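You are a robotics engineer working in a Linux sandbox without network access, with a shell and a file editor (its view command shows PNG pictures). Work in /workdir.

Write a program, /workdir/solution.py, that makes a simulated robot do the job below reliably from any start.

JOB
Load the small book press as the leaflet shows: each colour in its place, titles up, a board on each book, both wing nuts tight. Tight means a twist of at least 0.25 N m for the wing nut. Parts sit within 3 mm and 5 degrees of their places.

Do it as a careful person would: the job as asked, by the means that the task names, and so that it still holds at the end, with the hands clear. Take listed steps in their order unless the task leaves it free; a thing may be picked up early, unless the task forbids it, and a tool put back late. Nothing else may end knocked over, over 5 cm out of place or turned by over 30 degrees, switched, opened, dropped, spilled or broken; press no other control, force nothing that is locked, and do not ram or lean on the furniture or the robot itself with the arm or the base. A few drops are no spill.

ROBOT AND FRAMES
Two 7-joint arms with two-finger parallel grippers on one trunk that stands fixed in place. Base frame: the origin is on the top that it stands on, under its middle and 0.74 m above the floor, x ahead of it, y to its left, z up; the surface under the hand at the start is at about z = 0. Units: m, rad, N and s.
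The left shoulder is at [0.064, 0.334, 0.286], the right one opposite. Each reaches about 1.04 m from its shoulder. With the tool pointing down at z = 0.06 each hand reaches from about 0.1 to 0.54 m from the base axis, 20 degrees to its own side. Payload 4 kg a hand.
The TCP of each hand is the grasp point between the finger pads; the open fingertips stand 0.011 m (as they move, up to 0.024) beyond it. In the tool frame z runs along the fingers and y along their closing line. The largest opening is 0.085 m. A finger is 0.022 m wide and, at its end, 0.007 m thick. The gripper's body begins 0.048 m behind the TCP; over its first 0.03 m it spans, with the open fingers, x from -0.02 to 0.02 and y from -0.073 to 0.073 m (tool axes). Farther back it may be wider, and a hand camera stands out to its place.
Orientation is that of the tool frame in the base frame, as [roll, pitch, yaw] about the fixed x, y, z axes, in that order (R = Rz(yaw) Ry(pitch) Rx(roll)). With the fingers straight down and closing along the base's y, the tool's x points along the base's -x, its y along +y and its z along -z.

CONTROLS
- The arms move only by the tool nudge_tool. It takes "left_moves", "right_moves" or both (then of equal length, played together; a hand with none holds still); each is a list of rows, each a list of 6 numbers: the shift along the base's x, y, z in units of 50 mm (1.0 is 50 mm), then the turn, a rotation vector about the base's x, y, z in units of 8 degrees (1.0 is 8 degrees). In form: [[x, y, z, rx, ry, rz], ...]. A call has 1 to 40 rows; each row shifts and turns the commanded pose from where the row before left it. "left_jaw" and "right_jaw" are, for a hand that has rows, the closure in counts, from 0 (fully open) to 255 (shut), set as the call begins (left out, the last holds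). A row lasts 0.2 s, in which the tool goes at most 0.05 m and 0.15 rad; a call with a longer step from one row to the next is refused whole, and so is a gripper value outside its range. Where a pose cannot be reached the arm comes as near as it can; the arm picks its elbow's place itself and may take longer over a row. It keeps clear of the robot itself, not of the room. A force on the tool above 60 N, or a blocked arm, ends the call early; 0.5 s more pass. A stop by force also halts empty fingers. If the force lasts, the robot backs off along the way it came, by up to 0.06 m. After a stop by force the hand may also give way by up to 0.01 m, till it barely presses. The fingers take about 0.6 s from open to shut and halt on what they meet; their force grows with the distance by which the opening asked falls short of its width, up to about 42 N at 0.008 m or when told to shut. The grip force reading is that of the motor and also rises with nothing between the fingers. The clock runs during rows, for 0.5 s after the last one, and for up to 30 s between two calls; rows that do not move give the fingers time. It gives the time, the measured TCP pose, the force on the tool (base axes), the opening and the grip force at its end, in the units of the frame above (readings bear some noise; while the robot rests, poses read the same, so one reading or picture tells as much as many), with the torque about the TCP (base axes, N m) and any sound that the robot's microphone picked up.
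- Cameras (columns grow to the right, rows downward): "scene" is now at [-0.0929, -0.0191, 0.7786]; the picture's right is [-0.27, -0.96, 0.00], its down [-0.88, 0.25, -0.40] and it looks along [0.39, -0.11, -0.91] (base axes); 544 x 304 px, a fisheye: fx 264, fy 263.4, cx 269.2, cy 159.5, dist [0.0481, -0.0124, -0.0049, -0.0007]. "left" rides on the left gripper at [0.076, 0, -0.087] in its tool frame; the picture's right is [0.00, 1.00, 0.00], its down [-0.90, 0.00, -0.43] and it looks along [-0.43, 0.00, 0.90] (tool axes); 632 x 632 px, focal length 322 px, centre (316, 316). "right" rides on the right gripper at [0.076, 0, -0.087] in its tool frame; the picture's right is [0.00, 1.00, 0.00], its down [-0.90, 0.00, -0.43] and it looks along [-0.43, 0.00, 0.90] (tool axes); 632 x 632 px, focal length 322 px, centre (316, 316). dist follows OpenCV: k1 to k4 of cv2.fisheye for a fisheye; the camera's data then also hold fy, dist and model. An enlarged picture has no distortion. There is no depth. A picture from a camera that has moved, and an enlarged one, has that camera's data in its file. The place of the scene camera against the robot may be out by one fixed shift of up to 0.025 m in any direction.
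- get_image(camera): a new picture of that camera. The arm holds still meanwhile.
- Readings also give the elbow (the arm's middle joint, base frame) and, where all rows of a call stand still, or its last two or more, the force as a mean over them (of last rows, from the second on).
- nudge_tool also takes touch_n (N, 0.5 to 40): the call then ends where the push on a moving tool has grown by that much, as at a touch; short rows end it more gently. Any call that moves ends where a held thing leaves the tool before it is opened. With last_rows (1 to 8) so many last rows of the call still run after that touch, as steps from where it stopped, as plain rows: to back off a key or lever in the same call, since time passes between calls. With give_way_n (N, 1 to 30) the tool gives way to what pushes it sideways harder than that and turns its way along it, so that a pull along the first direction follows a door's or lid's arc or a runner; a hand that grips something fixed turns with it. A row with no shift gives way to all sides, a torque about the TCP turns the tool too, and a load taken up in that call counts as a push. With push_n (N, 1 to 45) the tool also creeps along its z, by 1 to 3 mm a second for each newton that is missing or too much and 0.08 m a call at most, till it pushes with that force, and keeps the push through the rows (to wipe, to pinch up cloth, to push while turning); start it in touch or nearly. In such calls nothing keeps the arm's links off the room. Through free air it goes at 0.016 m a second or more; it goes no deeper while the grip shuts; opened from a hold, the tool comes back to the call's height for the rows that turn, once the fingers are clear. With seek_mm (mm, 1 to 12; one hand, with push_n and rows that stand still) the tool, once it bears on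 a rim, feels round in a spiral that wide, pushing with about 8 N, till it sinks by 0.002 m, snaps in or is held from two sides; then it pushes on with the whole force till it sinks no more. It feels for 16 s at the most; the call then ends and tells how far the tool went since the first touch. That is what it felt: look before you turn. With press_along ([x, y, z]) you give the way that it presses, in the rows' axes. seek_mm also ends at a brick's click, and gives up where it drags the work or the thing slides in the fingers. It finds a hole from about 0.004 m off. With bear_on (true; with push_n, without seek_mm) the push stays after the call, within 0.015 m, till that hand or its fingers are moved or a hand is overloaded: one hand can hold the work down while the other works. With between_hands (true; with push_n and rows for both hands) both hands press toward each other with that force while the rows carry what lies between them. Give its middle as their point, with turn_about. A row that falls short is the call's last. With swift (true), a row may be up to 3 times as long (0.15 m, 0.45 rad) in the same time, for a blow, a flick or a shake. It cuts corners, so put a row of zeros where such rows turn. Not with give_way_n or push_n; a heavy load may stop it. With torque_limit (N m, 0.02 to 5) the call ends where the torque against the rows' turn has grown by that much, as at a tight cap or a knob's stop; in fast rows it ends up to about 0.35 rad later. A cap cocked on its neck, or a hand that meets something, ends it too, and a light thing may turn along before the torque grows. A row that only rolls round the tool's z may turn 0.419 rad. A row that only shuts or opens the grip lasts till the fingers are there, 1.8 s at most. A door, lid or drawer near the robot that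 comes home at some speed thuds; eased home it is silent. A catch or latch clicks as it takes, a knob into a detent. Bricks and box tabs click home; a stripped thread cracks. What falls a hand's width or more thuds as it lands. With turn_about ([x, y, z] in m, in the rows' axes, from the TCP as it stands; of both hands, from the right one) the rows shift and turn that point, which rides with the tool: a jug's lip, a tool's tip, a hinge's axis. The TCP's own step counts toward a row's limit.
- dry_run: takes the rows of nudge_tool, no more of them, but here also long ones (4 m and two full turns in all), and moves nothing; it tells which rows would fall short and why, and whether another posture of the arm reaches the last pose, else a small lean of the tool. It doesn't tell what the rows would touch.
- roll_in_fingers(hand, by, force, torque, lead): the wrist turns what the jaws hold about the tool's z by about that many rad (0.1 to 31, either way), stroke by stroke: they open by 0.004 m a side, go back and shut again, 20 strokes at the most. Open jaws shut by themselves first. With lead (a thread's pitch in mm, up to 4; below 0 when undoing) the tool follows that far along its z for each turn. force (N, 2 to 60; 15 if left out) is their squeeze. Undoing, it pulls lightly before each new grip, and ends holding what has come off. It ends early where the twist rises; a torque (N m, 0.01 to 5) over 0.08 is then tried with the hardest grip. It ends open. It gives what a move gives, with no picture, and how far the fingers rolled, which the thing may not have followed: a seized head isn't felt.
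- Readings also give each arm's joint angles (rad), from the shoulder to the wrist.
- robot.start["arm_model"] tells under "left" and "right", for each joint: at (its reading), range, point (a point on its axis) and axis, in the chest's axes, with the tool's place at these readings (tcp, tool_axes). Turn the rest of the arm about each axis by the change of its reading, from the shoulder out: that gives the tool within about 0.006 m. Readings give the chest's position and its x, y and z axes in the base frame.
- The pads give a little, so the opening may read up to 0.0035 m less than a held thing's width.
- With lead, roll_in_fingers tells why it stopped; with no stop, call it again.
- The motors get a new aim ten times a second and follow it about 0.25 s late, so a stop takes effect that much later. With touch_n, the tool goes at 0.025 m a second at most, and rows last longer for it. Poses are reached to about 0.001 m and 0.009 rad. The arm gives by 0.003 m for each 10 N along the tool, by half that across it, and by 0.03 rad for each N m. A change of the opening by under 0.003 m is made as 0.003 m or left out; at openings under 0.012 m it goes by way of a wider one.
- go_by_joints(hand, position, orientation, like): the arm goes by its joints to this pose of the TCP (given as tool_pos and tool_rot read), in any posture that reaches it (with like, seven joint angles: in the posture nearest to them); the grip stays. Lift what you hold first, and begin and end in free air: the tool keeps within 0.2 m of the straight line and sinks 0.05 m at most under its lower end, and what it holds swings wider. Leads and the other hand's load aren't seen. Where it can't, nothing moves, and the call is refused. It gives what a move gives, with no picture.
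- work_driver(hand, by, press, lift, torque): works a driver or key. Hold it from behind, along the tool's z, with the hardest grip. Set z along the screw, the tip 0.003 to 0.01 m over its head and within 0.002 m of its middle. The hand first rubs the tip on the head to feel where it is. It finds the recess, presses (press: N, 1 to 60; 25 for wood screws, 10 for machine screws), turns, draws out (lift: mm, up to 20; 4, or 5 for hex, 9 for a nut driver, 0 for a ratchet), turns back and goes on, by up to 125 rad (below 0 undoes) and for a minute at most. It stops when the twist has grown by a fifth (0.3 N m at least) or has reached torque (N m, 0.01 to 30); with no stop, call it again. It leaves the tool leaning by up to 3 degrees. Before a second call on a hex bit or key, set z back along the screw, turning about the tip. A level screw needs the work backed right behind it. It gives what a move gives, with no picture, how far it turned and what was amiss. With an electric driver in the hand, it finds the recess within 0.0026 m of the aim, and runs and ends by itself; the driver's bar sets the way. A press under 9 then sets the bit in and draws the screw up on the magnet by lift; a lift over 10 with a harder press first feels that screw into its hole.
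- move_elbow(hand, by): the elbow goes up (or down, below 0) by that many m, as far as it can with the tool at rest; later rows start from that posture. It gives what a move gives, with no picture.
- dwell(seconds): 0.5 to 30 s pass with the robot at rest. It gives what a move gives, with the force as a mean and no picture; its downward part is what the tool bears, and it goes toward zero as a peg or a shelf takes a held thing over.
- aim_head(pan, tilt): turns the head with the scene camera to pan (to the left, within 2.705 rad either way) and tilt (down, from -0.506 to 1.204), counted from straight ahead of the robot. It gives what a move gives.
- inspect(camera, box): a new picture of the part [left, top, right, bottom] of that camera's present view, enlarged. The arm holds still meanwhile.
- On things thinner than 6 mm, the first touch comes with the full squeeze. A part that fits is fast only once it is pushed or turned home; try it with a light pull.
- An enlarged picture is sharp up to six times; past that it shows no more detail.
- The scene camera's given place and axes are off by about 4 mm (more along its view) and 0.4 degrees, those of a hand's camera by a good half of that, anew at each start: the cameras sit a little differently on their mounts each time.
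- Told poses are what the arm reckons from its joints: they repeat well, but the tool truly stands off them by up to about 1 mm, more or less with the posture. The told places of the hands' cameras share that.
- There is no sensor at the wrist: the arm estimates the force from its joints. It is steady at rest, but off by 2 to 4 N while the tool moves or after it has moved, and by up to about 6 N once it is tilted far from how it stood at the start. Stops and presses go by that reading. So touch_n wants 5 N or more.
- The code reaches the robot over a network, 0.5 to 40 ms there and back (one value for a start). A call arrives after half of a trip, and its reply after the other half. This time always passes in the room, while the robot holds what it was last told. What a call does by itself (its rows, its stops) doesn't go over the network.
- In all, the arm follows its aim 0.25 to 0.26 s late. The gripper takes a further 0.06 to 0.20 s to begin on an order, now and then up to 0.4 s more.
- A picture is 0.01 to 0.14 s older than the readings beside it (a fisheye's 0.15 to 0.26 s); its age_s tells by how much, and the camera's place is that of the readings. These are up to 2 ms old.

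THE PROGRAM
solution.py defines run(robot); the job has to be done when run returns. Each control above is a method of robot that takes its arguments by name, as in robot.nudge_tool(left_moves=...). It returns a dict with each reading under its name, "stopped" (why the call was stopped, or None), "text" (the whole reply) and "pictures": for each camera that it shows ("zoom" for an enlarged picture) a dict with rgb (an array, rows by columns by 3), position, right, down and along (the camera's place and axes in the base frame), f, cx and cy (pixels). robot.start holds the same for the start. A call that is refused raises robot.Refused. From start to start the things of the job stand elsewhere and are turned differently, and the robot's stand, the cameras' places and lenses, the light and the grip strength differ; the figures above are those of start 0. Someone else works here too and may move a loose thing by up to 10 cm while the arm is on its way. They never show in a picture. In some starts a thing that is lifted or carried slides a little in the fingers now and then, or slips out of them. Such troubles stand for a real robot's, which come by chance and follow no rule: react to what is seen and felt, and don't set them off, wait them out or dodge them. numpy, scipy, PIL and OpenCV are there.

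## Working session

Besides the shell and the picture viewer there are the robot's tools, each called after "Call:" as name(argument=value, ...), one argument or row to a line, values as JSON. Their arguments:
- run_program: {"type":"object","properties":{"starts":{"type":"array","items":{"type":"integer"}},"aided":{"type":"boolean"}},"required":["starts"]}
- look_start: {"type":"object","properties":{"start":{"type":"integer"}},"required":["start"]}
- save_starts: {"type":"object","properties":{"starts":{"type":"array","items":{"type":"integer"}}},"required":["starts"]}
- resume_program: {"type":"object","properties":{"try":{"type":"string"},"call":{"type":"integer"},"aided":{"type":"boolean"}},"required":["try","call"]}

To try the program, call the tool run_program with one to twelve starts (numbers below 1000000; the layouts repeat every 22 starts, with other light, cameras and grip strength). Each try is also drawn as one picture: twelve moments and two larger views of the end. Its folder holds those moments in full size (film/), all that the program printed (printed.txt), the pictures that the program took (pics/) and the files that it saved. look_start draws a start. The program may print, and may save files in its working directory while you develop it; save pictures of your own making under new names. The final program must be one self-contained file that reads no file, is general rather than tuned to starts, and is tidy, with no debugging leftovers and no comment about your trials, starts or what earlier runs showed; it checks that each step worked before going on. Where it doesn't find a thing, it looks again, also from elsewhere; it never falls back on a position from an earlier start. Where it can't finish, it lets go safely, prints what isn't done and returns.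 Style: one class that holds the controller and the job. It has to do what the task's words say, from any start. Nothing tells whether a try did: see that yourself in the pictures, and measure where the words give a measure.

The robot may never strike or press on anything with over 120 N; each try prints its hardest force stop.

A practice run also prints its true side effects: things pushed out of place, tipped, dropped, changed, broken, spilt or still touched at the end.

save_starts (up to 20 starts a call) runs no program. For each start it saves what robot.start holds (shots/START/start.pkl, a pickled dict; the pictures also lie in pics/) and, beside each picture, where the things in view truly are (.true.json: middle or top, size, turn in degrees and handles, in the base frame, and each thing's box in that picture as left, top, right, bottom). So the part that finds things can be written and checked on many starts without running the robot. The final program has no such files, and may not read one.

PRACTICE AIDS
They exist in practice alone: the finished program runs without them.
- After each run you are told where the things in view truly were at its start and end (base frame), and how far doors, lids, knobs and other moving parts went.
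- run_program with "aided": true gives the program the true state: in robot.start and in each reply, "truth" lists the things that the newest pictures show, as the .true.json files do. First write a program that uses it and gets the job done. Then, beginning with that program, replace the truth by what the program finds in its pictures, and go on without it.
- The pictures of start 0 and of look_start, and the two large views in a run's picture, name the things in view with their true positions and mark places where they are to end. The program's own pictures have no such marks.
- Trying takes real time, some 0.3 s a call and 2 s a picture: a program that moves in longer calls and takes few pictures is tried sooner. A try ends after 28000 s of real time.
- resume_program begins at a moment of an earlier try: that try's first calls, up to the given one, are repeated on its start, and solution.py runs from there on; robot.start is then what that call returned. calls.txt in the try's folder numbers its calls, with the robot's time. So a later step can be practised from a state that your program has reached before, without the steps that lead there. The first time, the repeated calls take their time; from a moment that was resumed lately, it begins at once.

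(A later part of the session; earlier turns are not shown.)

```bash
cd /workdir && cat src/d_find.py
```

```text
# ---------------------------------------------------------------- the parts' shapes

def kind_of(name):
    return "book" if name in BOOKS else name


def size_of(name):
    return SIZE[kind_of(name)]


def box_of(pose, size):
    """The corners of a box that stands on a pose."""
    return carry(pose, np.vstack([corners(*size[:2] / 2, z) for z in (0, size[2])]))


def cloud(pose, size, pitch=4 * MM):
    """Points that fill a box which stands on a pose."""
    steps = [np.linspace(0, side, int(side / pitch) + 2) for side in size]
    return carry(pose, np.stack(np.meshgrid(*steps), -1).reshape(-1, 3) - [*size[:2] / 2, 0])


def gaps(pose, size, points):
    """How far points lie outside a box that stands on a pose; below 0 inside it."""
    return (np.abs(carry(inv(pose), points) - [0, 0, size[2] / 2]) - size / 2).max(1)


def middle_of(name, pose):
    return carry(pose, [0, 0, size_of(name)[2] / 2])


def floor_of(name, pose):
    """The height of a part's lowest point."""
    size = size_of(name)
    if name == "collar":
        points = np.vstack([arc(size[0] / 2, z)[:, :3] for z in (0, size[2])])
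    elif name == "nut":
        points = np.vstack([arc(HUB_RADIUS + 1 * MM, z)[:, :3] for z in (0, HUB_HEIGHT)] + wing_rims(2 * WING_HALF))
    else:
        points = box_of(np.eye(4), size)
    return carry(pose, points)[:, 2].min()


def turned(name, roll, pitch=0, yaw=0):
    """A turn of a part about its middle, given in degrees."""
    middle, turn = frame(z=size_of(name)[2] / 2), np.eye(4)
    turn[:3, :3] = Rotation.from_euler("xyz", [roll, pitch, yaw], degrees=True).as_matrix()
    return middle @ turn @ inv(middle)


def resting(name, roll, pitch):
    """A part's pose when it rests so turned on z = 0, with its middle over the origin."""
    pose = turned(name, roll, pitch)
    return raised(pose, -floor_of(name, pose))


def overlap(a, b):
    """Whether two parts that were seen would fill the same space."""
    size = size_of(a.name)
    core = cloud(a.pose @ frame(z=0.3 * size[2]), size * [0.7, 0.7, 0.4], 6 * MM)
    return gaps(b.pose, size_of(b.name), core).min() < 0


def places():
    """The parts in the order of loading, each with its place in the press's frame."""
    z = BASE[2]
    for layer in LAYERS:
        yield from ((name, frame(side * STACK_X, 0, z)) for name, side in zip(layer, (-1, 1)))
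        z += size_of(layer[0])[2]
    yield "beam", frame(z=z)
    z += SIZE["beam"][2]
    for name in ("collar", "nut"):
        yield from ((name, frame(side * POST_X, 0, z)) for side in (-1, 1))
        z += SIZE[name][2]


# ---------------------------------------------------------------- their edges, as an eye sees them

def slab_model(kind):
    size = SIZE[kind]
    half, middle = size / 2 - 0.12 * MM, np.array([0, 0, size[2] / 2])

    def model(eye):
        toward = eye - middle

        def shows(axis, sign):
            return (sign * toward[axis] - half[axis]) * np.delete(size, axis).min() > 0.5 * MM * np.linalg.norm(toward)

        strokes = []
        for (along, a, b), sign_a, sign_b in product(((0, 1, 2), (1, 0, 2), (2, 0, 1)), (-1, 1), (-1, 1)):
            if (shows(a, sign_a) or shows(b, sign_b)) and (along < 2 or abs(toward[2]) < np.hypot(*toward[:2])):
                ends = np.zeros((2, 3))
                ends[:, along], ends[:, a], ends[:, b] = (-1, 1), sign_a, sign_b
                strokes.append(stroke(*(middle + ends * half), pitch=3 * MM if kind == "beam" else 1.5 * MM))
        if kind == "beam":
            strokes += [arc(4.85 * MM, size[2] * (toward[2] > 0), DARK, x) for x in (-POST_X, POST_X)]
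        return join(strokes)
    return model


def cover_model(eye):
    """A book's front cover with its printed border."""
    z = SIZE["book"][2]
    return join(outline(corners(20.15 * MM, 30.65 * MM, z, x=1.45 * MM), LINE, 1 * MM)
                + outline(corners(25.85 * MM, 35.8 * MM, z - 0.2 * MM), STEP, 2.5 * MM))


def flanks(radius, low, high, eye, x=0.0):
    toward = np.arctan2(eye[1], eye[0] - x)
    aside = radius * np.array([-np.sin(toward), np.cos(toward), 0])
    return [stroke([x, 0, low] + k * aside, [x, 0, high] + k * aside, pitch=2 * MM) for k in (-1, 1)]


def drum_strokes(radius, bore, height, eye):
    near, far = (height, 0) if eye[2] > height / 2 else (0, height)
    toward = np.arctan2(eye[1], eye[0])
    strokes = [arc(radius, near), arc(bore, near, n=32), arc(radius, far, start=toward - 1, span=2, n=18)]
    return strokes + flanks(radius, 0, height, eye) * int(abs(eye[2]) < np.hypot(*eye[:2]))


def collar_model(eye):
    return join(drum_strokes(SIZE["collar"][0] / 2, 4.5 * MM, SIZE["collar"][2], eye))


def wing_rims(half=WING_HALF):
    return [np.c_[side * WING[:, 0], np.full(len(WING), face * half), WING[:, 1]]
            for side in (-1, 1) for face in (-1, 1)]


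def nut_model(eye):
    hub = join(drum_strokes(HUB_RADIUS, 4.3 * MM, HUB_HEIGHT, eye))
    hub = hub[(np.abs(hub[:, 1]) > 3.5 * MM) | (np.abs(hub[:, 0]) < 7 * MM) | (hub[:, 2] < 3 * MM)]
    wings = join([stroke(a, b, pitch=1.2 * MM) for rim in wing_rims() for a, b in zip(rim, rim[1:])
                  if a[1] * (eye[1] - a[1]) > 0 or np.cross(b - a, [0, a[0], 0]) @ (eye - a) > 0])
    wings[:, 7] += hub[:, 7].max() + 1
    boxes = [([x - 5 * MM, -2 * MM, 10 * MM], [x + 5 * MM, 2 * MM, 22 * MM]) for x in (-16 * MM, 16 * MM)]
    return unhidden(np.vstack([hub, wings]), eye, boxes)


def post_strokes(eye, x, low):
    """A post's two flanks from the height low up, and its tip."""
    toward = np.arctan2(eye[1], eye[0] - x)
    strokes = [arc(TIP_RADIUS, POST_TOP, x=x, n=24),
               arc(POST_RADIUS, POST_TOP - 2 * MM, x=x, start=toward + 1.3, span=2 * np.pi - 2.6, n=20)]
    if np.hypot(eye[1], eye[0] - x) > 3 * POST_RADIUS:
        strokes += flanks(POST_RADIUS - 0.1 * MM, low, POST_TOP - 3 * MM, eye, x)
    return strokes


def rounded_strokes(size, eye, rounding, y=0.0, z=0.0):
    """The silhouette of a box with rounded edges: for each side its top edge, or its foot if that shows."""
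    half = size[:2] / 2 - 0.4 * rounding
    top = outline(corners(*half, z + size[2] - 0.4 * rounding, y=y), pitch=2.5 * MM)
    foot = outline(corners(*half, z + 0.4 * rounding, y=y), pitch=2.5 * MM)
    facing = np.array([y - eye[1], eye[0], eye[1] - y, -eye[0]]) - half[[1, 0, 1, 0]]
    shown = facing * size[2] / max(eye[2] - z, 0.01) > 0.5 * MM
    return [low if shows else high for high, low, shows in zip(top, foot, shown)]


def patch_strokes(x):
    return outline(corners(*PATCH / 2, BASE[2] + 0.2 * MM, x=x), LIGHT)


def fence_box():
    return ([-FENCE[0] / 2, FENCE_Y - FENCE[1] / 2, BASE[2]],
            [FENCE[0] / 2, FENCE_Y + FENCE[1] / 2, BASE[2] + FENCE[2]])


def patches_model(eye):
    return unhidden(join(patch_strokes(-STACK_X) + patch_strokes(STACK_X)), eye, [fence_box()])


def press_model(loaded):
    """The press's edges that show beside the parts loaded into it."""
    boxes = [(box.min(0), box.max(0)) for box in (box_of(place, size_of(name)) for name, place in loaded)]

    def model(eye):
        strokes = rounded_strokes(BASE, eye, 1.5 * MM) + rounded_strokes(FENCE, eye, 0.8 * MM, FENCE_Y, BASE[2])
        for side in (-1, 1):
            strokes += post_strokes(eye, side * POST_X, BASE[2] + 10 * MM)
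            if not any(low[0] < side * STACK_X < high[0] for low, high in boxes):
                strokes += patch_strokes(side * STACK_X)
        return unhidden(join(strokes), eye, boxes + [fence_box()])
    return model


def unhidden(rows, eye, boxes):
    """The rows of a model that none of the boxes hides from the eye."""
    ray = eye - rows[:, :3]
    ray[np.abs(ray) < 1e-9] = 1e-9
    keep = np.ones(len(rows), bool)
    for low, high in boxes:
        a, b = (np.add(low, 0.5 * MM) - rows[:, :3]) / ray, (np.add(high, -0.5 * MM) - rows[:, :3]) / ray
        keep &= np.maximum(np.minimum(a, b).max(1), 0) >= np.maximum(a, b).min(1)
    return rows[keep]


MODELS = {"book": slab_model("book"), "board": slab_model("board"), "beam": slab_model("beam"),
          "collar": collar_model, "nut": nut_model}


# ---------------------------------------------------------------- searching a picture

def grid(xs, ys, z):
    return np.array([[x, y, z] for x in xs for y in ys])


def colour_points(name):
    """Points of a part at which its colour shows."""
    x, y, z = size_of(name)
    if name == "collar":
        return arc(8.5 * MM, z / 2, n=8)[:, :3]
    if name == "nut":
        return np.vstack([arc(7.5 * MM, 8 * MM, n=6)[:, :3], grid(np.array([-20, -17, -14, 14, 17, 20]) * MM, [0], 18 * MM)])
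    return grid(np.linspace(-0.3, 0.3, 4) * x, np.linspace(-0.32, 0.32, 5) * y, z / 2)


def part_stencil(name, rest=(0, 0)):
    """What a search for a part looks for: its edges and colours, the poses to try, and how finely."""
    step, grain = {"beam": (3, 2), "collar": (15, 1), "nut": (12, 1.2)}.get(name, (6, 2))
    span = 360 if any(rest) else 1 if name == "collar" else 180
    return SimpleNamespace(model=MODELS[kind_of(name)], colours={name: colour_points(name)}, size=size_of(name),
                           poses=[frame(yaw=yaw * DEG) @ resting(name, *rest) for yaw in range(0, span, step)],
                           grain=grain * MM, flat=not any(rest))


def press_stencil(empty):
    top = BASE[2] + FENCE[2]
    edges = outline(corners(*BASE[:2] / 2, BASE[2]), pitch=20 * MM)
    edges += outline(corners(*FENCE[:2] / 2, top, y=FENCE_Y), pitch=15 * MM)[::2]
    edges += [edge[::8] for x in (-STACK_X, STACK_X) for edge in patch_strokes(x) if empty]
    colours = {"base": grid(np.array([-110, -85, 85, 110]) * MM, np.array([-45, -25, 25]) * MM, BASE[2]),
               "fence": grid(np.linspace(-60, 60, 7) * MM, [FENCE_Y], top)}
    return SimpleNamespace(model=lambda eye: np.vstack(edges), colours=colours, size=BASE,
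                           poses=[frame(yaw=yaw * DEG) for yaw in range(0, 360, 3)], grain=2.5 * MM, flat=True)


def tint(view, rgb):
    tone = np.log(rgb + 6.0)
    return np.stack([tone[..., 0] - tone[..., 1], tone[..., 2] - tone[..., 1]], -1) - view.cast


def likeness(tints, name):
    """From 0 to 1, how well tints match a named colour."""
    a, b, least, most = TINTS[name]
    own = np.array([a, b], np.float32)
    nearest = np.clip(tints @ own / (own @ own), least, most)[..., None] * own
    spread = 0.1 + 0.12 * np.linalg.norm(nearest, axis=-1)
    return 1 / (1 + (np.linalg.norm(tints - nearest, axis=-1) / spread) ** 4)


def colours_at(view, pose, points):
    """The picture's colours at points of a pose's frame, and which of them are in sight."""
    points = carry(inv(view.camera) @ pose, points)
    uv = pixels(view, points)
    return sample(view.image, uv.reshape(-1, uv.shape[-2], 2)).reshape(points.shape), in_sight(view, uv)


def search(view, stencil, floor, middle, half, most):
    """Likely poses of a thing that rests at the height floor within half of middle, with their scores."""
    grain = stencil.grain
    pad = int(np.linalg.norm(stencil.size) / 2 / grain) + 4
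    nx, ny = (2 * (np.asarray(half) / grain).astype(int) + 1) * np.ones(2, int)
    xs, ys = (middle[k] + (np.arange(n + 2 * pad) - pad - n // 2) * grain for k, n in enumerate((nx, ny)))
    eye = (view.camera[:3, 3] - [*middle[:2], floor]) * ([0, 0, 1] if stencil.flat else 1)
    soft = SimpleNamespace(**{**vars(view), "image": cv2.GaussianBlur(view.image, (0, 0), max(0.4 * grain * view.f / eye[2], 0.3))})
    sheet = np.dstack([*np.meshgrid(xs, ys), np.zeros((len(ys), len(xs)))])

    @lru_cache(None)
    def plan(layer):
        return colours_at(soft, frame(z=floor + layer * grain), sheet)

    @lru_cache(None)
    def contrasts(layer):
        rgb, seen = plan(layer)
        tone = cv2.GaussianBlur(np.log(rgb + 15.0), (0, 0), 0.8)
        gx, gy = (cv2.Sobel(tone, cv2.CV_32F, *d, scale=1 / 8) for d in ((1, 0), (0, 1)))
        xx, xy, yy = (gx * gx).mean(-1), (gx * gy).mean(-1), (gy * gy).mean(-1)
        power = [np.sqrt(np.abs(yy * np.cos(a) ** 2 - xy * np.sin(2 * a) + xx * np.sin(a) ** 2))
                 for a in np.arange(8, dtype=np.float32) * np.pi / 8]
        seen = cv2.erode(seen.astype(np.uint8), np.ones((5, 5), np.uint8)) > 0
        return [np.where(seen, np.maximum(power[k] - 0.7 * power[k - 4], 0) / (power[k] + 0.03), 0.15) for k in range(8)]

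    @lru_cache(None)
    def matches(layer, colour):
        rgb, seen = plan(layer)
        return np.where(seen, likeness(tint(view, rgb), colour), 0.3)

    def mean_of(chart, points):
        total = np.zeros((ny, nx), np.float32)
        for k, (i, j, layer) in enumerate(np.rint(points / grain).astype(int) + [pad, pad, 0]):
            total += chart(k, layer)[j:j + ny, i:i + nx]
        return total / len(points)

    best, best_pose = np.zeros((ny, nx), np.float32), np.zeros((ny, nx), int)
    for number, pose in enumerate(stencil.poses):
        rows = stencil.model(carry(inv(pose), eye))
        rows = rows[::len(rows) // 100 + 1]
        along = rows[:, 3:6] @ pose[:3, :3].T
        along = along - along[:, 2:] * eye / eye[2]
        bins = np.rint(np.arctan2(along[:, 1], along[:, 0]) * 8 / np.pi).astype(int) % 8
        score = mean_of(lambda k, layer: contrasts(layer)[bins[k]], carry(pose, rows[:, :3]))
        for colour, points in stencil.colours.items():
            score *= 0.15 + 0.85 * mean_of(lambda k, layer: matches(layer, colour), carry(pose, points))
        best_pose[score > best] = number
        best = np.maximum(best, score)
    found = []
    while len(found) < most and best.max() > 0.12:
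        j, i = np.unravel_index(np.argmax(best), best.shape)
        found.append((float(best[j, i]), frame(xs[i + pad], ys[j + pad], floor) @ stencil.poses[best_pose[j, i]]))
        cv2.circle(best, (int(i), int(j)), int(min(stencil.size[:2]) * 0.7 / grain), 0, -1)
    return found


# ---------------------------------------------------------------- measuring a part

def facing(view, pose):
    """The cosine of the angle at which a camera sees a part's upper face."""
    eye = carry(inv(pose), view.camera[:3, 3])
    return eye[2] / np.linalg.norm(eye)


def lettering(views, pose):
    """How much fine print shows where a book's title belongs; NaN if no picture shows that band."""
    xs, ys = np.r_[-14:14:0.4] * MM, np.r_[6:20:0.4] * MM
    amounts = [np.nan]
    for view in views:
        rgb, seen = colours_at(view, pose, grid(xs, ys, SIZE["book"][2]).reshape(len(xs), len(ys), 3))
        if seen.all(1).mean() > 0.5 and facing(view, pose) > 0.3:
            tone = (40 * np.log(cv2.GaussianBlur(rgb, (0, 0), 0.7) + 20)).astype(np.uint8)
            strokes = cv2.absdiff(tone, cv2.medianBlur(tone, 11)).max(-1) / 40
            amounts.append(np.median(strokes[seen.all(1), 5:-5].max(1)))
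    return np.fmax.reduce(amounts)


def right_way_round(views, pose):
    """A book's pose, turned so that its title is where the pictures show it, and whether they do.
    The back cover is plain; what has print at both ends of a face is no book."""
    poses = [pose @ turned("book", roll, 0, yaw) for roll in (0, 180) for yaw in (0, 180)]
    amounts = np.array([lettering(views, each) for each in poses])
    best = int(np.argmax(np.nan_to_num(amounts)))
    if amounts[best] > PRINTED:
        if amounts[best ^ 1] > max(PRINTED, amounts[best] / 2.5):
            return None, False
        return poses[best], True
    return poses[2 * int(amounts[:2].max() <= PRINTED)], False


def colour_match(view, name, pose):
    """From 0 to 1, how well a part in this pose has its own colour, and a slab another one around it."""
    rgb, seen = colours_at(view, pose, colour_points(name))
    if seen.sum() < 3:
        return 0.0
    typical = np.median(rgb[seen], 0)
    own = float(likeness(tint(view, typical), name))
    if kind_of(name) not in SLABS:
        return own
    if own < 0.8 * max(likeness(tint(view, typical), other) for other in BOOKS + ("board",)):
        return 0.0
    around = box_of(inv(view.camera) @ pose @ frame(z=-3 * MM), size_of(name) + 6 * MM)
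    rim = cv2.convexHull(pixels(view, around).astype(np.float32))[:, 0]
    rgb = sample(view.image, np.linspace(rim, np.roll(rim, -1, 0), 12))
    return own * min(1, 2 * np.mean(np.abs(np.log((rgb + 10) / (typical + 10))).max(-1) > 0.15))


def fit_cover(views, pose, freedom):
    """Fits a book's front cover, whose printed border may have been taken for its edge."""
    fits = []
    for x, y in product((0, 4.5, -4.5), (0, 3, -3, 6, -6, 9, -9)):
        fits.append(fit(views, pose @ frame(x * MM, y * MM), cover_model, freedom, 2 * MM))
        if fits[-1].support > FULL:
            break
    return max(fits, key=lambda each: each.support)


def measure(views, name, pose, freedom, reach=4 * MM):
    """A part's pose from its edges, starting from a near one, with how sure it is from 0 to 1."""
    freedom = np.array(freedom) * [1, 1, 1, 1, 1, 1e-4 if name == "collar" else 1]
    part = fit(views, pose, MODELS[kind_of(name)], freedom, reach)
    if name in BOOKS:
        pose, titled = right_way_round(views, part.pose)
        if pose is None:
            part.support = 0.0
        elif titled and min(facing(view, pose) for view in views) > 0.35:
            part = fit_cover(views, pose, freedom)
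        else:
            part.pose = pose
    part.name = name
    part.merit = part.support * max(colour_match(view, name, part.pose) for view in views)
    return part


def nut_on_post(view, seat):
    """The pose of a nut on the post of a seat, if there is one. Its height follows from where the
    post's tip shows in its bore."""
    guesses = [pose @ frame(yaw=yaw * DEG) for rise in (0, 4 * MM) for yaw in (-10, 0, 10)
               for _, pose in search(view, part_stencil("nut"), seat[2, 3] + rise, seat[:2, 3], 6 * MM, 1)]
    nuts = [measure([view], "nut", pose, [0.002, 0.002, 0.003, 0.002, 0.002, 0.2], 2 * MM) for pose in guesses]
    nut = max(nuts, key=lambda nut: nut.merit, default=None)
    if nut is None or nut.merit < 0.8 * SURE:
        return None
    hub, top = carry(nut.pose, [0, 0, HUB_HEIGHT]), seat[2, 3] + POST_TOP - NUT_SEAT
    ray = (view.camera[:3, 3] - hub) / (view.camera[2, 3] - hub[2])
    tips = [fit([view], frame(*(hub + ray * rise)[:2], top), lambda eye: join([arc(TIP_RADIUS, 0)]),
                [0.001, 0.001] + [1e-6] * 4, 0.7 * MM) for rise in np.arange(-4, 4.1, 0.5) * MM]
    tip = max(tips, key=lambda tip: tip.support)
    if tip.support > 0.7:
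        hub = hub + ray * ((tip.pose[:2, 3] - hub[:2]) @ ray[:2]) / (ray[:2] @ ray[:2])
    return frame(*hub[:2], hub[2] - HUB_HEIGHT, yaw_of(nut.pose))
```

```bash
cd /workdir && sed -n 1,420p src/e_job.py
```

```text
# ---------------------------------------------------------------- the job

class Failed(Exception):
    """A step that did not work; the text says what was wrong."""


def errand_of(hand, name, opening=0.0, width=0.0):
    """What a hand is in the middle of; origin is where it took the part that it holds."""
    return SimpleNamespace(hand=hand, name=name, opening=opening, width=width, origin=None)


def camera_of(picture):
    pose = frame(*picture["position"])
    axes = np.array([picture["right"], picture["down"], picture["along"]])
    pose[:3, :3] = Rotation.from_matrix(axes.T).as_matrix()
    return pose


def in_units(rows):
    """Rows given in m and rad, as the robot takes them."""
    return (np.array(rows) / np.repeat([0.05, 8 * DEG], 3)).tolist()


def without(items, item):
    return [each for each in items if each is not item]


def other_than(hand):
    return next(each for each in HANDS if each != hand)


class PressLoader:
    """Drives both arms and their cameras through the leaflet's steps."""

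    def __init__(self, robot):
        self.robot, self.state = robot, robot.start
        self.lens = robot.start["pictures"]
        self.aim = {hand: self.tool(hand) for hand in HANDS}  # the commanded poses
        self.mount = {hand: inv(self.tool(hand)) @ camera_of(self.lens[hand]) for hand in HANDS}
        self.mend = {hand: np.eye(4) for hand in HANDS}  # how each camera truly sits on its mount
        self.cast = {hand: np.zeros(2, np.float32) for hand in HANDS}
        self.press = {}  # its pose as each arm reckons it
        self.area = None  # the corners of the rectangle in which the press and the parts were found
        self.spots = []  # where a part may be put down, and the room there: the first places and the trays' middles
        self.loose = []  # the parts that have been seen lying about
        self.last_hunt = np.zeros(2)  # where a lost part was last looked for
        self.missed = []  # those that a close look did not bear out
        self.blocked = []  # the grips at which a finger met something
        self.todo, self.loaded = list(places()), []
        self.tries = Counter()
        self.errand = None  # what a hand is in the middle of
        self.tight = False

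    # ------------------------------------------------------------ readings and moves

    def tool(self, hand):
        pose = frame(*self.state[f"{hand}_tool_pos"])
        pose[:3, :3] = Rotation.from_euler("xyz", self.state[f"{hand}_tool_rot"]).as_matrix()
        return pose

    def width(self, hand):
        return self.state[f"{hand}_grip_width"]

    def holds(self, hand, width):
        return width - 4.5 * MM < self.width(hand) < width + 2 * MM

    def roll(self, hand):
        """The wrist's roll, counted on past half a turn."""
        joint = -HANDS[hand] * self.state[f"{hand}_joint angles"][6]
        return joint + wrap(wrist_roll(hand, self.tool(hand)) - joint)

    def winding(self, hand):
        """How far the shoulder has turned away from where the arm points, as it does bit by bit."""
        return abs(HANDS[hand] * self.state[f"{hand}_joint angles"][0] + bearing(hand, self.tool(hand)))

    def torque(self, hand, rolls=()):
        """The torque about the upright: the present reading, or the mean of those after small rolls."""
        readings = []
        for roll in rolls:
            self.nudge(hand, [[0, 0, 0, 0, 0, roll]])
            readings.append(self.torque(hand))
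        return np.mean(readings) if readings else self.state[f"{hand}_wrist_torque"][2]

    def nudge(self, hand, rows, opening=None, **options):
        """Plays rows given in m and rad; tells whether they ran to their end."""
        if opening is not None:
            options[f"{hand}_jaw"] = int(np.clip(round((1 - opening / OPEN) * 255), 0, 255))
        for first in range(0, len(rows), 40):
            batch = np.array(rows[first:first + 40], float)
            self.state = self.robot.nudge_tool(**{f"{hand}_moves": in_units(batch)}, **options)
            if self.state["stopped"]:
                self.aim[hand] = self.tool(hand)
                return False
            for row in batch:
                self.aim[hand] = screw(self.aim[hand][:3, 3] + row[:3], row[3:]) @ screw([0, 0, 0], rotvec(self.aim[hand]))
        return True

    def rows_to(self, hand, goals, stride, swing=0.12):
        """Rows along straight lines through the goals; the wrist turns the way that its range allows."""
        rows, start = [], self.aim[hand]
        heading = self.roll(hand) + bearing(hand, start)
        for goal in goals:
            turn = wrist_roll(hand, goal) + bearing(hand, goal) - heading
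            first, last = lean_and_yaw(start), lean_and_yaw(goal)
            last[2] = first[2] + turn + wrap(last[2] - first[2] - turn)
            shift = goal[:3, 3] - start[:3, 3]
            n = int(max(np.linalg.norm(shift) / stride, np.linalg.norm(last - first) / swing)) + 1
            poses = [screw([0, 0, 0], [x, y, 0]) @ frame(yaw=yaw) for x, y, yaw in np.linspace(first, last, n + 1)]
            rows += [np.r_[shift / n, rotvec(b @ inv(a))] for a, b in zip(poses, poses[1:])] + [np.zeros(6)]
            start, heading = goal, heading + turn
        return rows

    def move(self, hand, *goals, opening=None, stride=0.03):
        """Moves through free air."""
        self.nudge(hand, self.rows_to(hand, goals, stride), opening)
        self.aim[hand] = self.tool(hand)
        error = inv(goals[-1]) @ self.tool(hand)
        if self.state["stopped"] or np.linalg.norm(error[:3, 3]) > 6 * MM or angle_of(error) > 0.06:
            raise Failed(f"the {hand} hand did not get to its aim ({self.state['stopped'] or 'out of reach'})")

    def lower(self, hand, goal, stride=1 * MM, force=7):
        """Goes down to the goal or to a touch; tells how far above the goal it ended."""
        self.nudge(hand, self.rows_to(hand, [goal], stride), touch_n=force)
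        return self.tool(hand)[2, 3] - goal[2, 3]

    def descend(self, hand, goal):
        """Goes over the goal and feels its way down to it."""
        self.move(hand, raised(goal, self.aim[hand][2, 3] - goal[2, 3]))
        if self.lower(hand, goal, 5 * MM, 10) > 3 * MM or self.state["stopped"]:
            raise Failed(f"the {hand} hand was stopped on its way down")

    def travel(self, hand, goal, opening=None):
        """Goes straight up, over everything, and straight down to the goal."""
        up, over = overhead(self.aim[hand]), overhead(goal)
        self.move(hand, up, over, opening=opening)
        if over[2, 3] > goal[2, 3] + 1 * MM:
            self.descend(hand, goal)

    def reaches(self, hand, *goals):
        """Whether the arm could travel to the goals, one after the other."""
        stops = [overhead(self.aim[hand])] + [pose for goal in goals for pose in (overhead(goal), goal, overhead(goal))]
        rows = [row for row in self.rows_to(hand, stops, 0.25, 0.8) if row.any()]
        try:
            reply = self.robot.dry_run(**{f"{hand}_moves": in_units(rows)})
        except self.robot.Refused:
            return False
        return not any("fall short" in key for key in reply)

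    def settle(self, hand, goal, points, within):
        """Corrects the pose until points of the tool's frame are within a distance of their aims."""
        for _ in range(5):
            if np.linalg.norm((carry(self.tool(hand), points) - carry(goal, points))[:, :2], axis=1).max() < within:
                return
            self.aim[hand] = self.tool(hand)
            self.move(hand, goal)

    def spin(self, hand, angle, step, **options):
        """Rolls the tool about its own axis, clockwise as seen from above."""
        n = int(np.ceil(abs(angle) / step))
        row = np.r_[np.zeros(3), self.aim[hand][:3, 2] * angle / n]
        return self.nudge(hand, [row] * n + [np.zeros(6)], **options)

    def jaws(self, hand, opening):
        self.nudge(hand, np.zeros((3, 6)), opening)

    def release(self, hand, opening):
        """Opens the fingers and draws the hand straight up."""
        self.jaws(hand, opening)
        self.move(hand, raised(self.aim[hand], min(LOOK_HEIGHT, max(0, 0.2 - self.aim[hand][2, 3]))), stride=0.02)

    def berth(self, hand):
        """Where a hand waits: on its own side of the press, over its tray."""
        return frame(0.35, self.press[hand][1, 3] + 0.33 * HANDS[hand], 0.25) @ DOWN

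    def park(self, hand):
        """Takes a hand to its berth and unwinds the arm there."""
        goal = self.berth(hand)
        if np.linalg.norm(self.tool(hand) - goal) > 0.05:
            self.travel(hand, goal, OPEN)
        if self.winding(hand) > 0.4:
            heading = HANDS[hand] * bearing(hand, goal)
            with suppress(self.robot.Refused):
                self.state = self.robot.go_by_joints(hand=hand, position=goal[:3, 3].tolist(), orientation=[np.pi, 0, 0],
                                                     like=[-heading, 0.1, 0, 1.95, 0, 1.1, heading])
                self.aim[hand] = self.tool(hand)

    def make_room(self, hand):
        """Readies a hand for work: the other one is out of the way, and its own arm not wound up."""
        self.park(other_than(hand))
        if self.winding(hand) > 1:
            self.park(hand)

    # ------------------------------------------------------------ seeing

    def look(self, hand, points=None):
        """A picture from a hand's camera, enlarged to show the points if there are any."""
        if points is None:
            picture = self.robot.get_image(camera=hand)["pictures"][hand]
        else:
            lens, side = self.lens[hand], len(self.lens[hand]["rgb"])
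            seen = carry(inv(self.tool(hand) @ self.mount[hand] @ self.mend[hand]), points)
            uv = np.clip([lens["cx"], lens["cy"]] + lens["f"] * seen[:, :2] / np.maximum(seen[:, 2:], 0.01), 0, side)
            half = int(np.clip(np.ptp(uv, axis=0).max() / 2 + 12, side / 12 + 1, side / 2))
            u, v = np.clip((uv.min(0) + uv.max(0)) / 2, half, side - half).astype(int).tolist()
            picture = self.robot.inspect(camera=hand, box=[u - half, v - half, u + half, v + half])["pictures"]["zoom"]
        view = SimpleNamespace(image=picture["rgb"].astype(np.float32), camera=camera_of(picture) @ self.mend[hand],
                               f=picture["f"], centre=np.array([picture["cx"], picture["cy"]]) - 0.5,
                               clear=np.ones(picture["rgb"].shape[:2], bool), blurred={}, cast=self.cast[hand])
        for box in hand_corners(round(self.width(hand), 3))[:-2]:
            hide(view, carry(self.tool(hand), box))
        return view

    def look_at(self, hand, name, pose):
        return self.look(hand, box_of(pose, size_of(name) + [0.02, 0.02, 0]))

    def orbit(self, hand, point, points, rolls=(-2.1, 0, 2.1)):
        """Pictures of the points from several sides, with the hand over a point."""
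        self.make_room(hand)
        views = []
        for roll in rolls:
            over = pointing_down(hand, [*point[:2], CARRY_HEIGHT], roll)
            self.travel(hand, pointing_down(hand, carry(over, [0.02, 0, 0]), roll), OPEN)
            views.append(self.look(hand, points))
        return views

    def fit_press(self, views, pose, reach=4 * MM):
        return fit(views, pose, press_model(self.loaded), [0.008, 0.008, 0.0007, 0.002, 0.002, 0.06], reach)

    def see_press(self, hand, views):
        """The press's pose as the pictures show it."""
        found = self.fit_press(views, self.press[hand])
        if found.support < SURE:
            raise Failed("the press is not where it was")
        if apart(found.pose @ frame(POST_X), self.press[hand] @ frame(POST_X)) > 1.5 * MM:
            change = level(found.pose) @ inv(self.press[hand])
            self.press = {each: change @ self.press[each] for each in HANDS}
        return found.pose

    def find_press(self):
        """Looks over the table from several places until the press shows."""
        for hand, y in (("left", 0.05), ("right", -0.15), ("left", 0.3), ("right", -0.4)):
            other = other_than(hand)
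            self.travel(other, frame(0.33, np.clip(y + 0.45 * HANDS[other], -0.55, 0.55), 0.31) @ DOWN, OPEN)
            self.travel(hand, frame(0.33, y, 0.31) @ DOWN, OPEN)
            view = self.look(hand)
            for score, pose in search(view, press_stencil(not self.loaded), 0.0, [0.35, y], [0.2, 0.3], 3):
                found = self.fit_press([view], pose, 6 * MM)
                if score > (0.15 if self.loaded else 0.35) and found.support > 0.6:
                    self.press = {each: frame(*found.pose[:2, 3], 0, yaw_of(found.pose)) for each in HANDS}
                    return
        raise Failed("the press is nowhere to be seen")

    def calibrate(self, hand):
        """Finds how the camera sits on the hand, and its colour cast, from the press's paper patches."""
        press = self.press[hand]
        patches = np.vstack([corners(*PATCH * 0.6, BASE[2], x=side * STACK_X) for side in (-1, 1)])
        views = self.orbit(hand, press[:2, 3], carry(press, patches), (-2.1, -0.7, 0.7, 2.1))
        found = fit(views, press, patches_model, [0.01, 0.01, 0.001, 0.002, 0.002, 0.1], 6 * MM,
                    mount_freedom=[0.002] * 3 + [0.003] * 3)
        if found.support < 0.6:
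            raise Failed("the press is not where it was seen")
        self.mend[hand] = self.mend[hand] @ found.mend
        self.press[hand] = level(found.pose)
        paper = grid(np.array([-55, -42, -30, 30, 42, 55]) * MM, np.array([-25, -10, 5]) * MM, BASE[2])
        tints = np.vstack([tint(view, colours_at(view, found.pose, paper)[0]) for view in views])
        self.cast[hand] = (self.cast[hand] + np.median(tints, 0) - PAPER_TINT).astype(np.float32)

    # ------------------------------------------------------------ keeping track of the loose parts

    def missing(self, name):
        return sum(each == name for each, _ in self.todo) - sum(part.name == name for part in self.loose)

    def beyond(self, points):
        """How far points lie outside the area of the work."""
        return np.abs(np.clip(points[..., :2], *self.area) - points[..., :2]).max(-1)

    def believable(self, part):
        """Whether a part could lie there: near the work, not in the press's load, and not where one
        has been looked for in vain before."""
        middle, press = middle_of(part.name, part.pose), self.press["left"]
        load = [SimpleNamespace(name=name, pose=press @ place) for name, place in self.loaded]
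        return ((self.area is None or self.beyond(middle) < 0.12)
                and gaps(press, BASE, middle[None])[0] > 0 and not any(overlap(part, each) for each in load)
                and sum(each.name == part.name and overlap(part, each) for each in self.missed) < 2)

    def wanted(self, part, besides=()):
        """Whether a sighting could be one of the parts that are still unaccounted for."""
        return (self.missing(part.name) > sum(each.name == part.name for each in besides) and self.believable(part)
                and not any(overlap(part, each) for each in [*self.loose, *besides]))

    def survey(self, names):
        """Looks over both trays, and then closely at whatever may be a missing part."""
        guesses = []
        for hand in HANDS:
            self.park(hand)
        for hand in HANDS:
            view = self.look(hand)
            guesses += [SimpleNamespace(name=name, pose=pose, score=score, hand=hand) for name in names
                        for score, pose in search(view, part_stencil(name), TRAY_FLOOR, [0.35, view.camera[1, 3]],
                                                  [0.16, 0.25], 10 if name == "board" else 5)]
        parts = []
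        for guess in sorted(guesses, key=lambda guess: -guess.score):
            if self.wanted(guess, [part for part in parts if part.merit > CERTAIN]):
                view = self.look_at(guess.hand, guess.name, guess.pose)
                parts.append(measure([view], guess.name, guess.pose, [0.005, 0.005, 0.002, 0.01, 0.01, 0.15], 3 * MM))
        for part in sorted(parts, key=lambda part: -part.merit):
            if part.merit > SURE and part.support > 0.6 and self.wanted(part):
                self.loose.append(part)

    def hunt(self, name, point):
        """Looks from several sides for a part that may lie, lean or stand anyhow near a point."""
        point, half = np.clip(point[:2], *self.area), 0.12 if name == "beam" else 0.11
        self.last_hunt = point
        hand = self.hands_for(point)[0]
        views = self.orbit(hand, point, corners(half + 0.03, half + 0.03, 0.02, *point))
        tops = [box_of(pose, size)[:, 2].max() for pose, size in self.solids(hand, posts=False)
                if gaps(pose, size, np.r_[point, pose[2, 3]][None])[0] < half]
        floors = [TRAY_FLOOR] + list(np.unique(np.round(np.array(tops) / 0.008)) * 0.008)
        ways = [(rest, TRAY_FLOOR) for rest in RESTS[kind_of(name)][1:]] + [((0, 0), floor) for floor in floors]
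        guesses = [guess for (rest, floor), view in product(ways, views)
                   for guess in search(view, part_stencil(name, rest), floor, point, half, 6 if name == "board" else 2)]
        parts = []
        for _, pose in sorted(guesses, key=lambda guess: -guess[0]):
            guess = SimpleNamespace(name=name, pose=pose)
            if len(parts) < 60 and not any(part.merit > 0.7 and overlap(guess, part) for part in parts):
                parts.append(measure(views, name, pose, [0.01, 0.01, 0.01, 0.25, 0.25, 0.25], 7 * MM))
        checked = [part for part in self.loose if part.name == name]
        for part in sorted(parts, key=lambda part: -part.merit):
            if part.merit > SURE and self.missing(name) > 0 and self.believable(part) and not any(overlap(part, each) for each in checked):
                checked.append(part)
                views = self.orbit(hand, np.clip(part.pose[:2, 3], *self.area), box_of(part.pose, size_of(name) + 0.01), (1, -1))
                part = max((measure(views, name, part.pose @ turned(name, *turn), [0.005, 0.005, 0.005, 0.1, 0.1, 0.1], 3 * MM)
                            for turn in product((0, -9, 9), repeat=2)), key=lambda each: each.support)
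                if part.support > CERTAIN and part.merit > SURE:  # it outranks older sightings in its place
                    self.loose = [each for each in self.loose if not overlap(part, each)] + [part]

    def locate(self, name):
        """The loose parts of a name, the highest first; they are looked for if none is known."""
        if not any(part.name == name for part in self.loose):
            self.survey([name])
        low, high = self.area
        points = low + np.array(list(product(np.linspace(0, 1, 3), np.linspace(0, 1, 6)))) * (high - low)
        for point in sorted(points, key=lambda point: np.linalg.norm(point - self.last_hunt)):
            if not any(part.name == name for part in self.loose):
                self.hunt(name, point)
        parts = [part for part in self.loose if part.name == name]
        if not parts:
            self.missed = []
            raise Failed(f"the {name} is nowhere to be seen")
        return sorted(parts, key=lambda part: -round(middle_of(name, part.pose)[2] / 0.006))

    # ------------------------------------------------------------ choosing a grip

    def hands_for(self, point):
        return sorted(HANDS, key=lambda hand: HANDS[hand] * (self.press[hand][1, 3] - point[1]))

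    def solids(self, hand, but=None, posts=True):
        """The press, its load and the loose parts, as boxes with their poses."""
        press = self.press[hand]
        solids = [(press, BASE), (press @ frame(0, FENCE_Y, BASE[2]), FENCE)]
        solids += [(press @ frame(side * POST_X), np.array([7 * MM, 7 * MM, POST_TOP])) for side in (-1, 1) if posts]
        solids += [(press @ place, size_of(name)) for name, place in self.loaded]
        return solids + [(part.pose, size_of(part.name)) for part in without(self.loose, but)]

    def obstacles(self, hand, but=None):
        return np.vstack([cloud(pose, size) for pose, size in self.solids(hand, but)])

    def covered(self, name, pose):
        """Whether a loose part lies on a part in this pose."""
        size = size_of(name)
        return any(middle_of(each.name, each.pose)[2] > middle_of(name, pose)[2] + 4 * MM
                   and gaps(raised(pose, 6 * MM), size, cloud(each.pose, size_of(each.name))).min() < -1 * MM
                   for each in self.loose)

    def effort(self, hand, tool):
        """What a pose costs the arm, and for reaching out to where other things may stand."""
        cost = strain(hand, tool)
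        if cost >= NO_WAY:
            return cost
        points = carry(tool, hand_corners(OPEN)).reshape(-1, 3)
        excess = (self.beyond(points) - np.minimum(0.07 + 0.7 * points[:, 2], 0.17)).max()
        return cost + strain(hand, overhead(tool)) + max(0, excess) / 0.015

    def plan(self, hand, part, goals, exact):
        """Chooses a grip on a part and one of the goals for it, which come with their costs."""
        if self.covered(part.name, part.pose):
            return None
        points = self.obstacles(hand, part)
        goals = [goal for goal in goals if exact or gaps(goal[0], size_of(part.name), points).min() > 4 * MM]
        options = []
        for grip in grips(kind_of(part.name)):
            take = part.pose @ grip.pose
            cost = grip.awkward + self.effort(hand, take) if grip.exact or not exact else NO_WAY
            if cost < NO_WAY and not any(apart(take, each) < 0.045 and abs(take[:3, 1] @ each[:3, 1]) > 0.9 for each in self.blocked):
                cost += crowding(take, grip.width, floor_of(part.name, part.pose), points)
                options += [(cost + extra + self.effort(hand, goal @ grip.pose), grip, goal)
                            for goal, extra in goals if cost < NO_WAY]
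        queue = [(cost, number, False) for number, (cost, _, _) in enumerate(options) if cost < NO_WAY]
        heapq.heapify(queue)
        refusals = 0
        while queue and queue[0][0] < NO_WAY and refusals < 12:
            cost, number, complete = heapq.heappop(queue)
            _, grip, goal = options[number]
            if not complete:
                cost += crowding(goal @ grip.pose, grip.width, floor_of(part.name, goal), points)
                heapq.heappush(queue, (cost, number, True))
                continue
            self.make_room(hand)
            if self.reaches(hand, part.pose @ grip.pose, goal @ grip.pose):
                return SimpleNamespace(hand=hand, part=part, grip=grip, goal=goal)
            refusals += 1
        return None

    # ------------------------------------------------------------ taking a part

    def confirm(self, hand, part, least):
        """Measures a part from close by, and forgets it if it is not there."""
        view = self.look_at(hand, part.name, part.pose)
```

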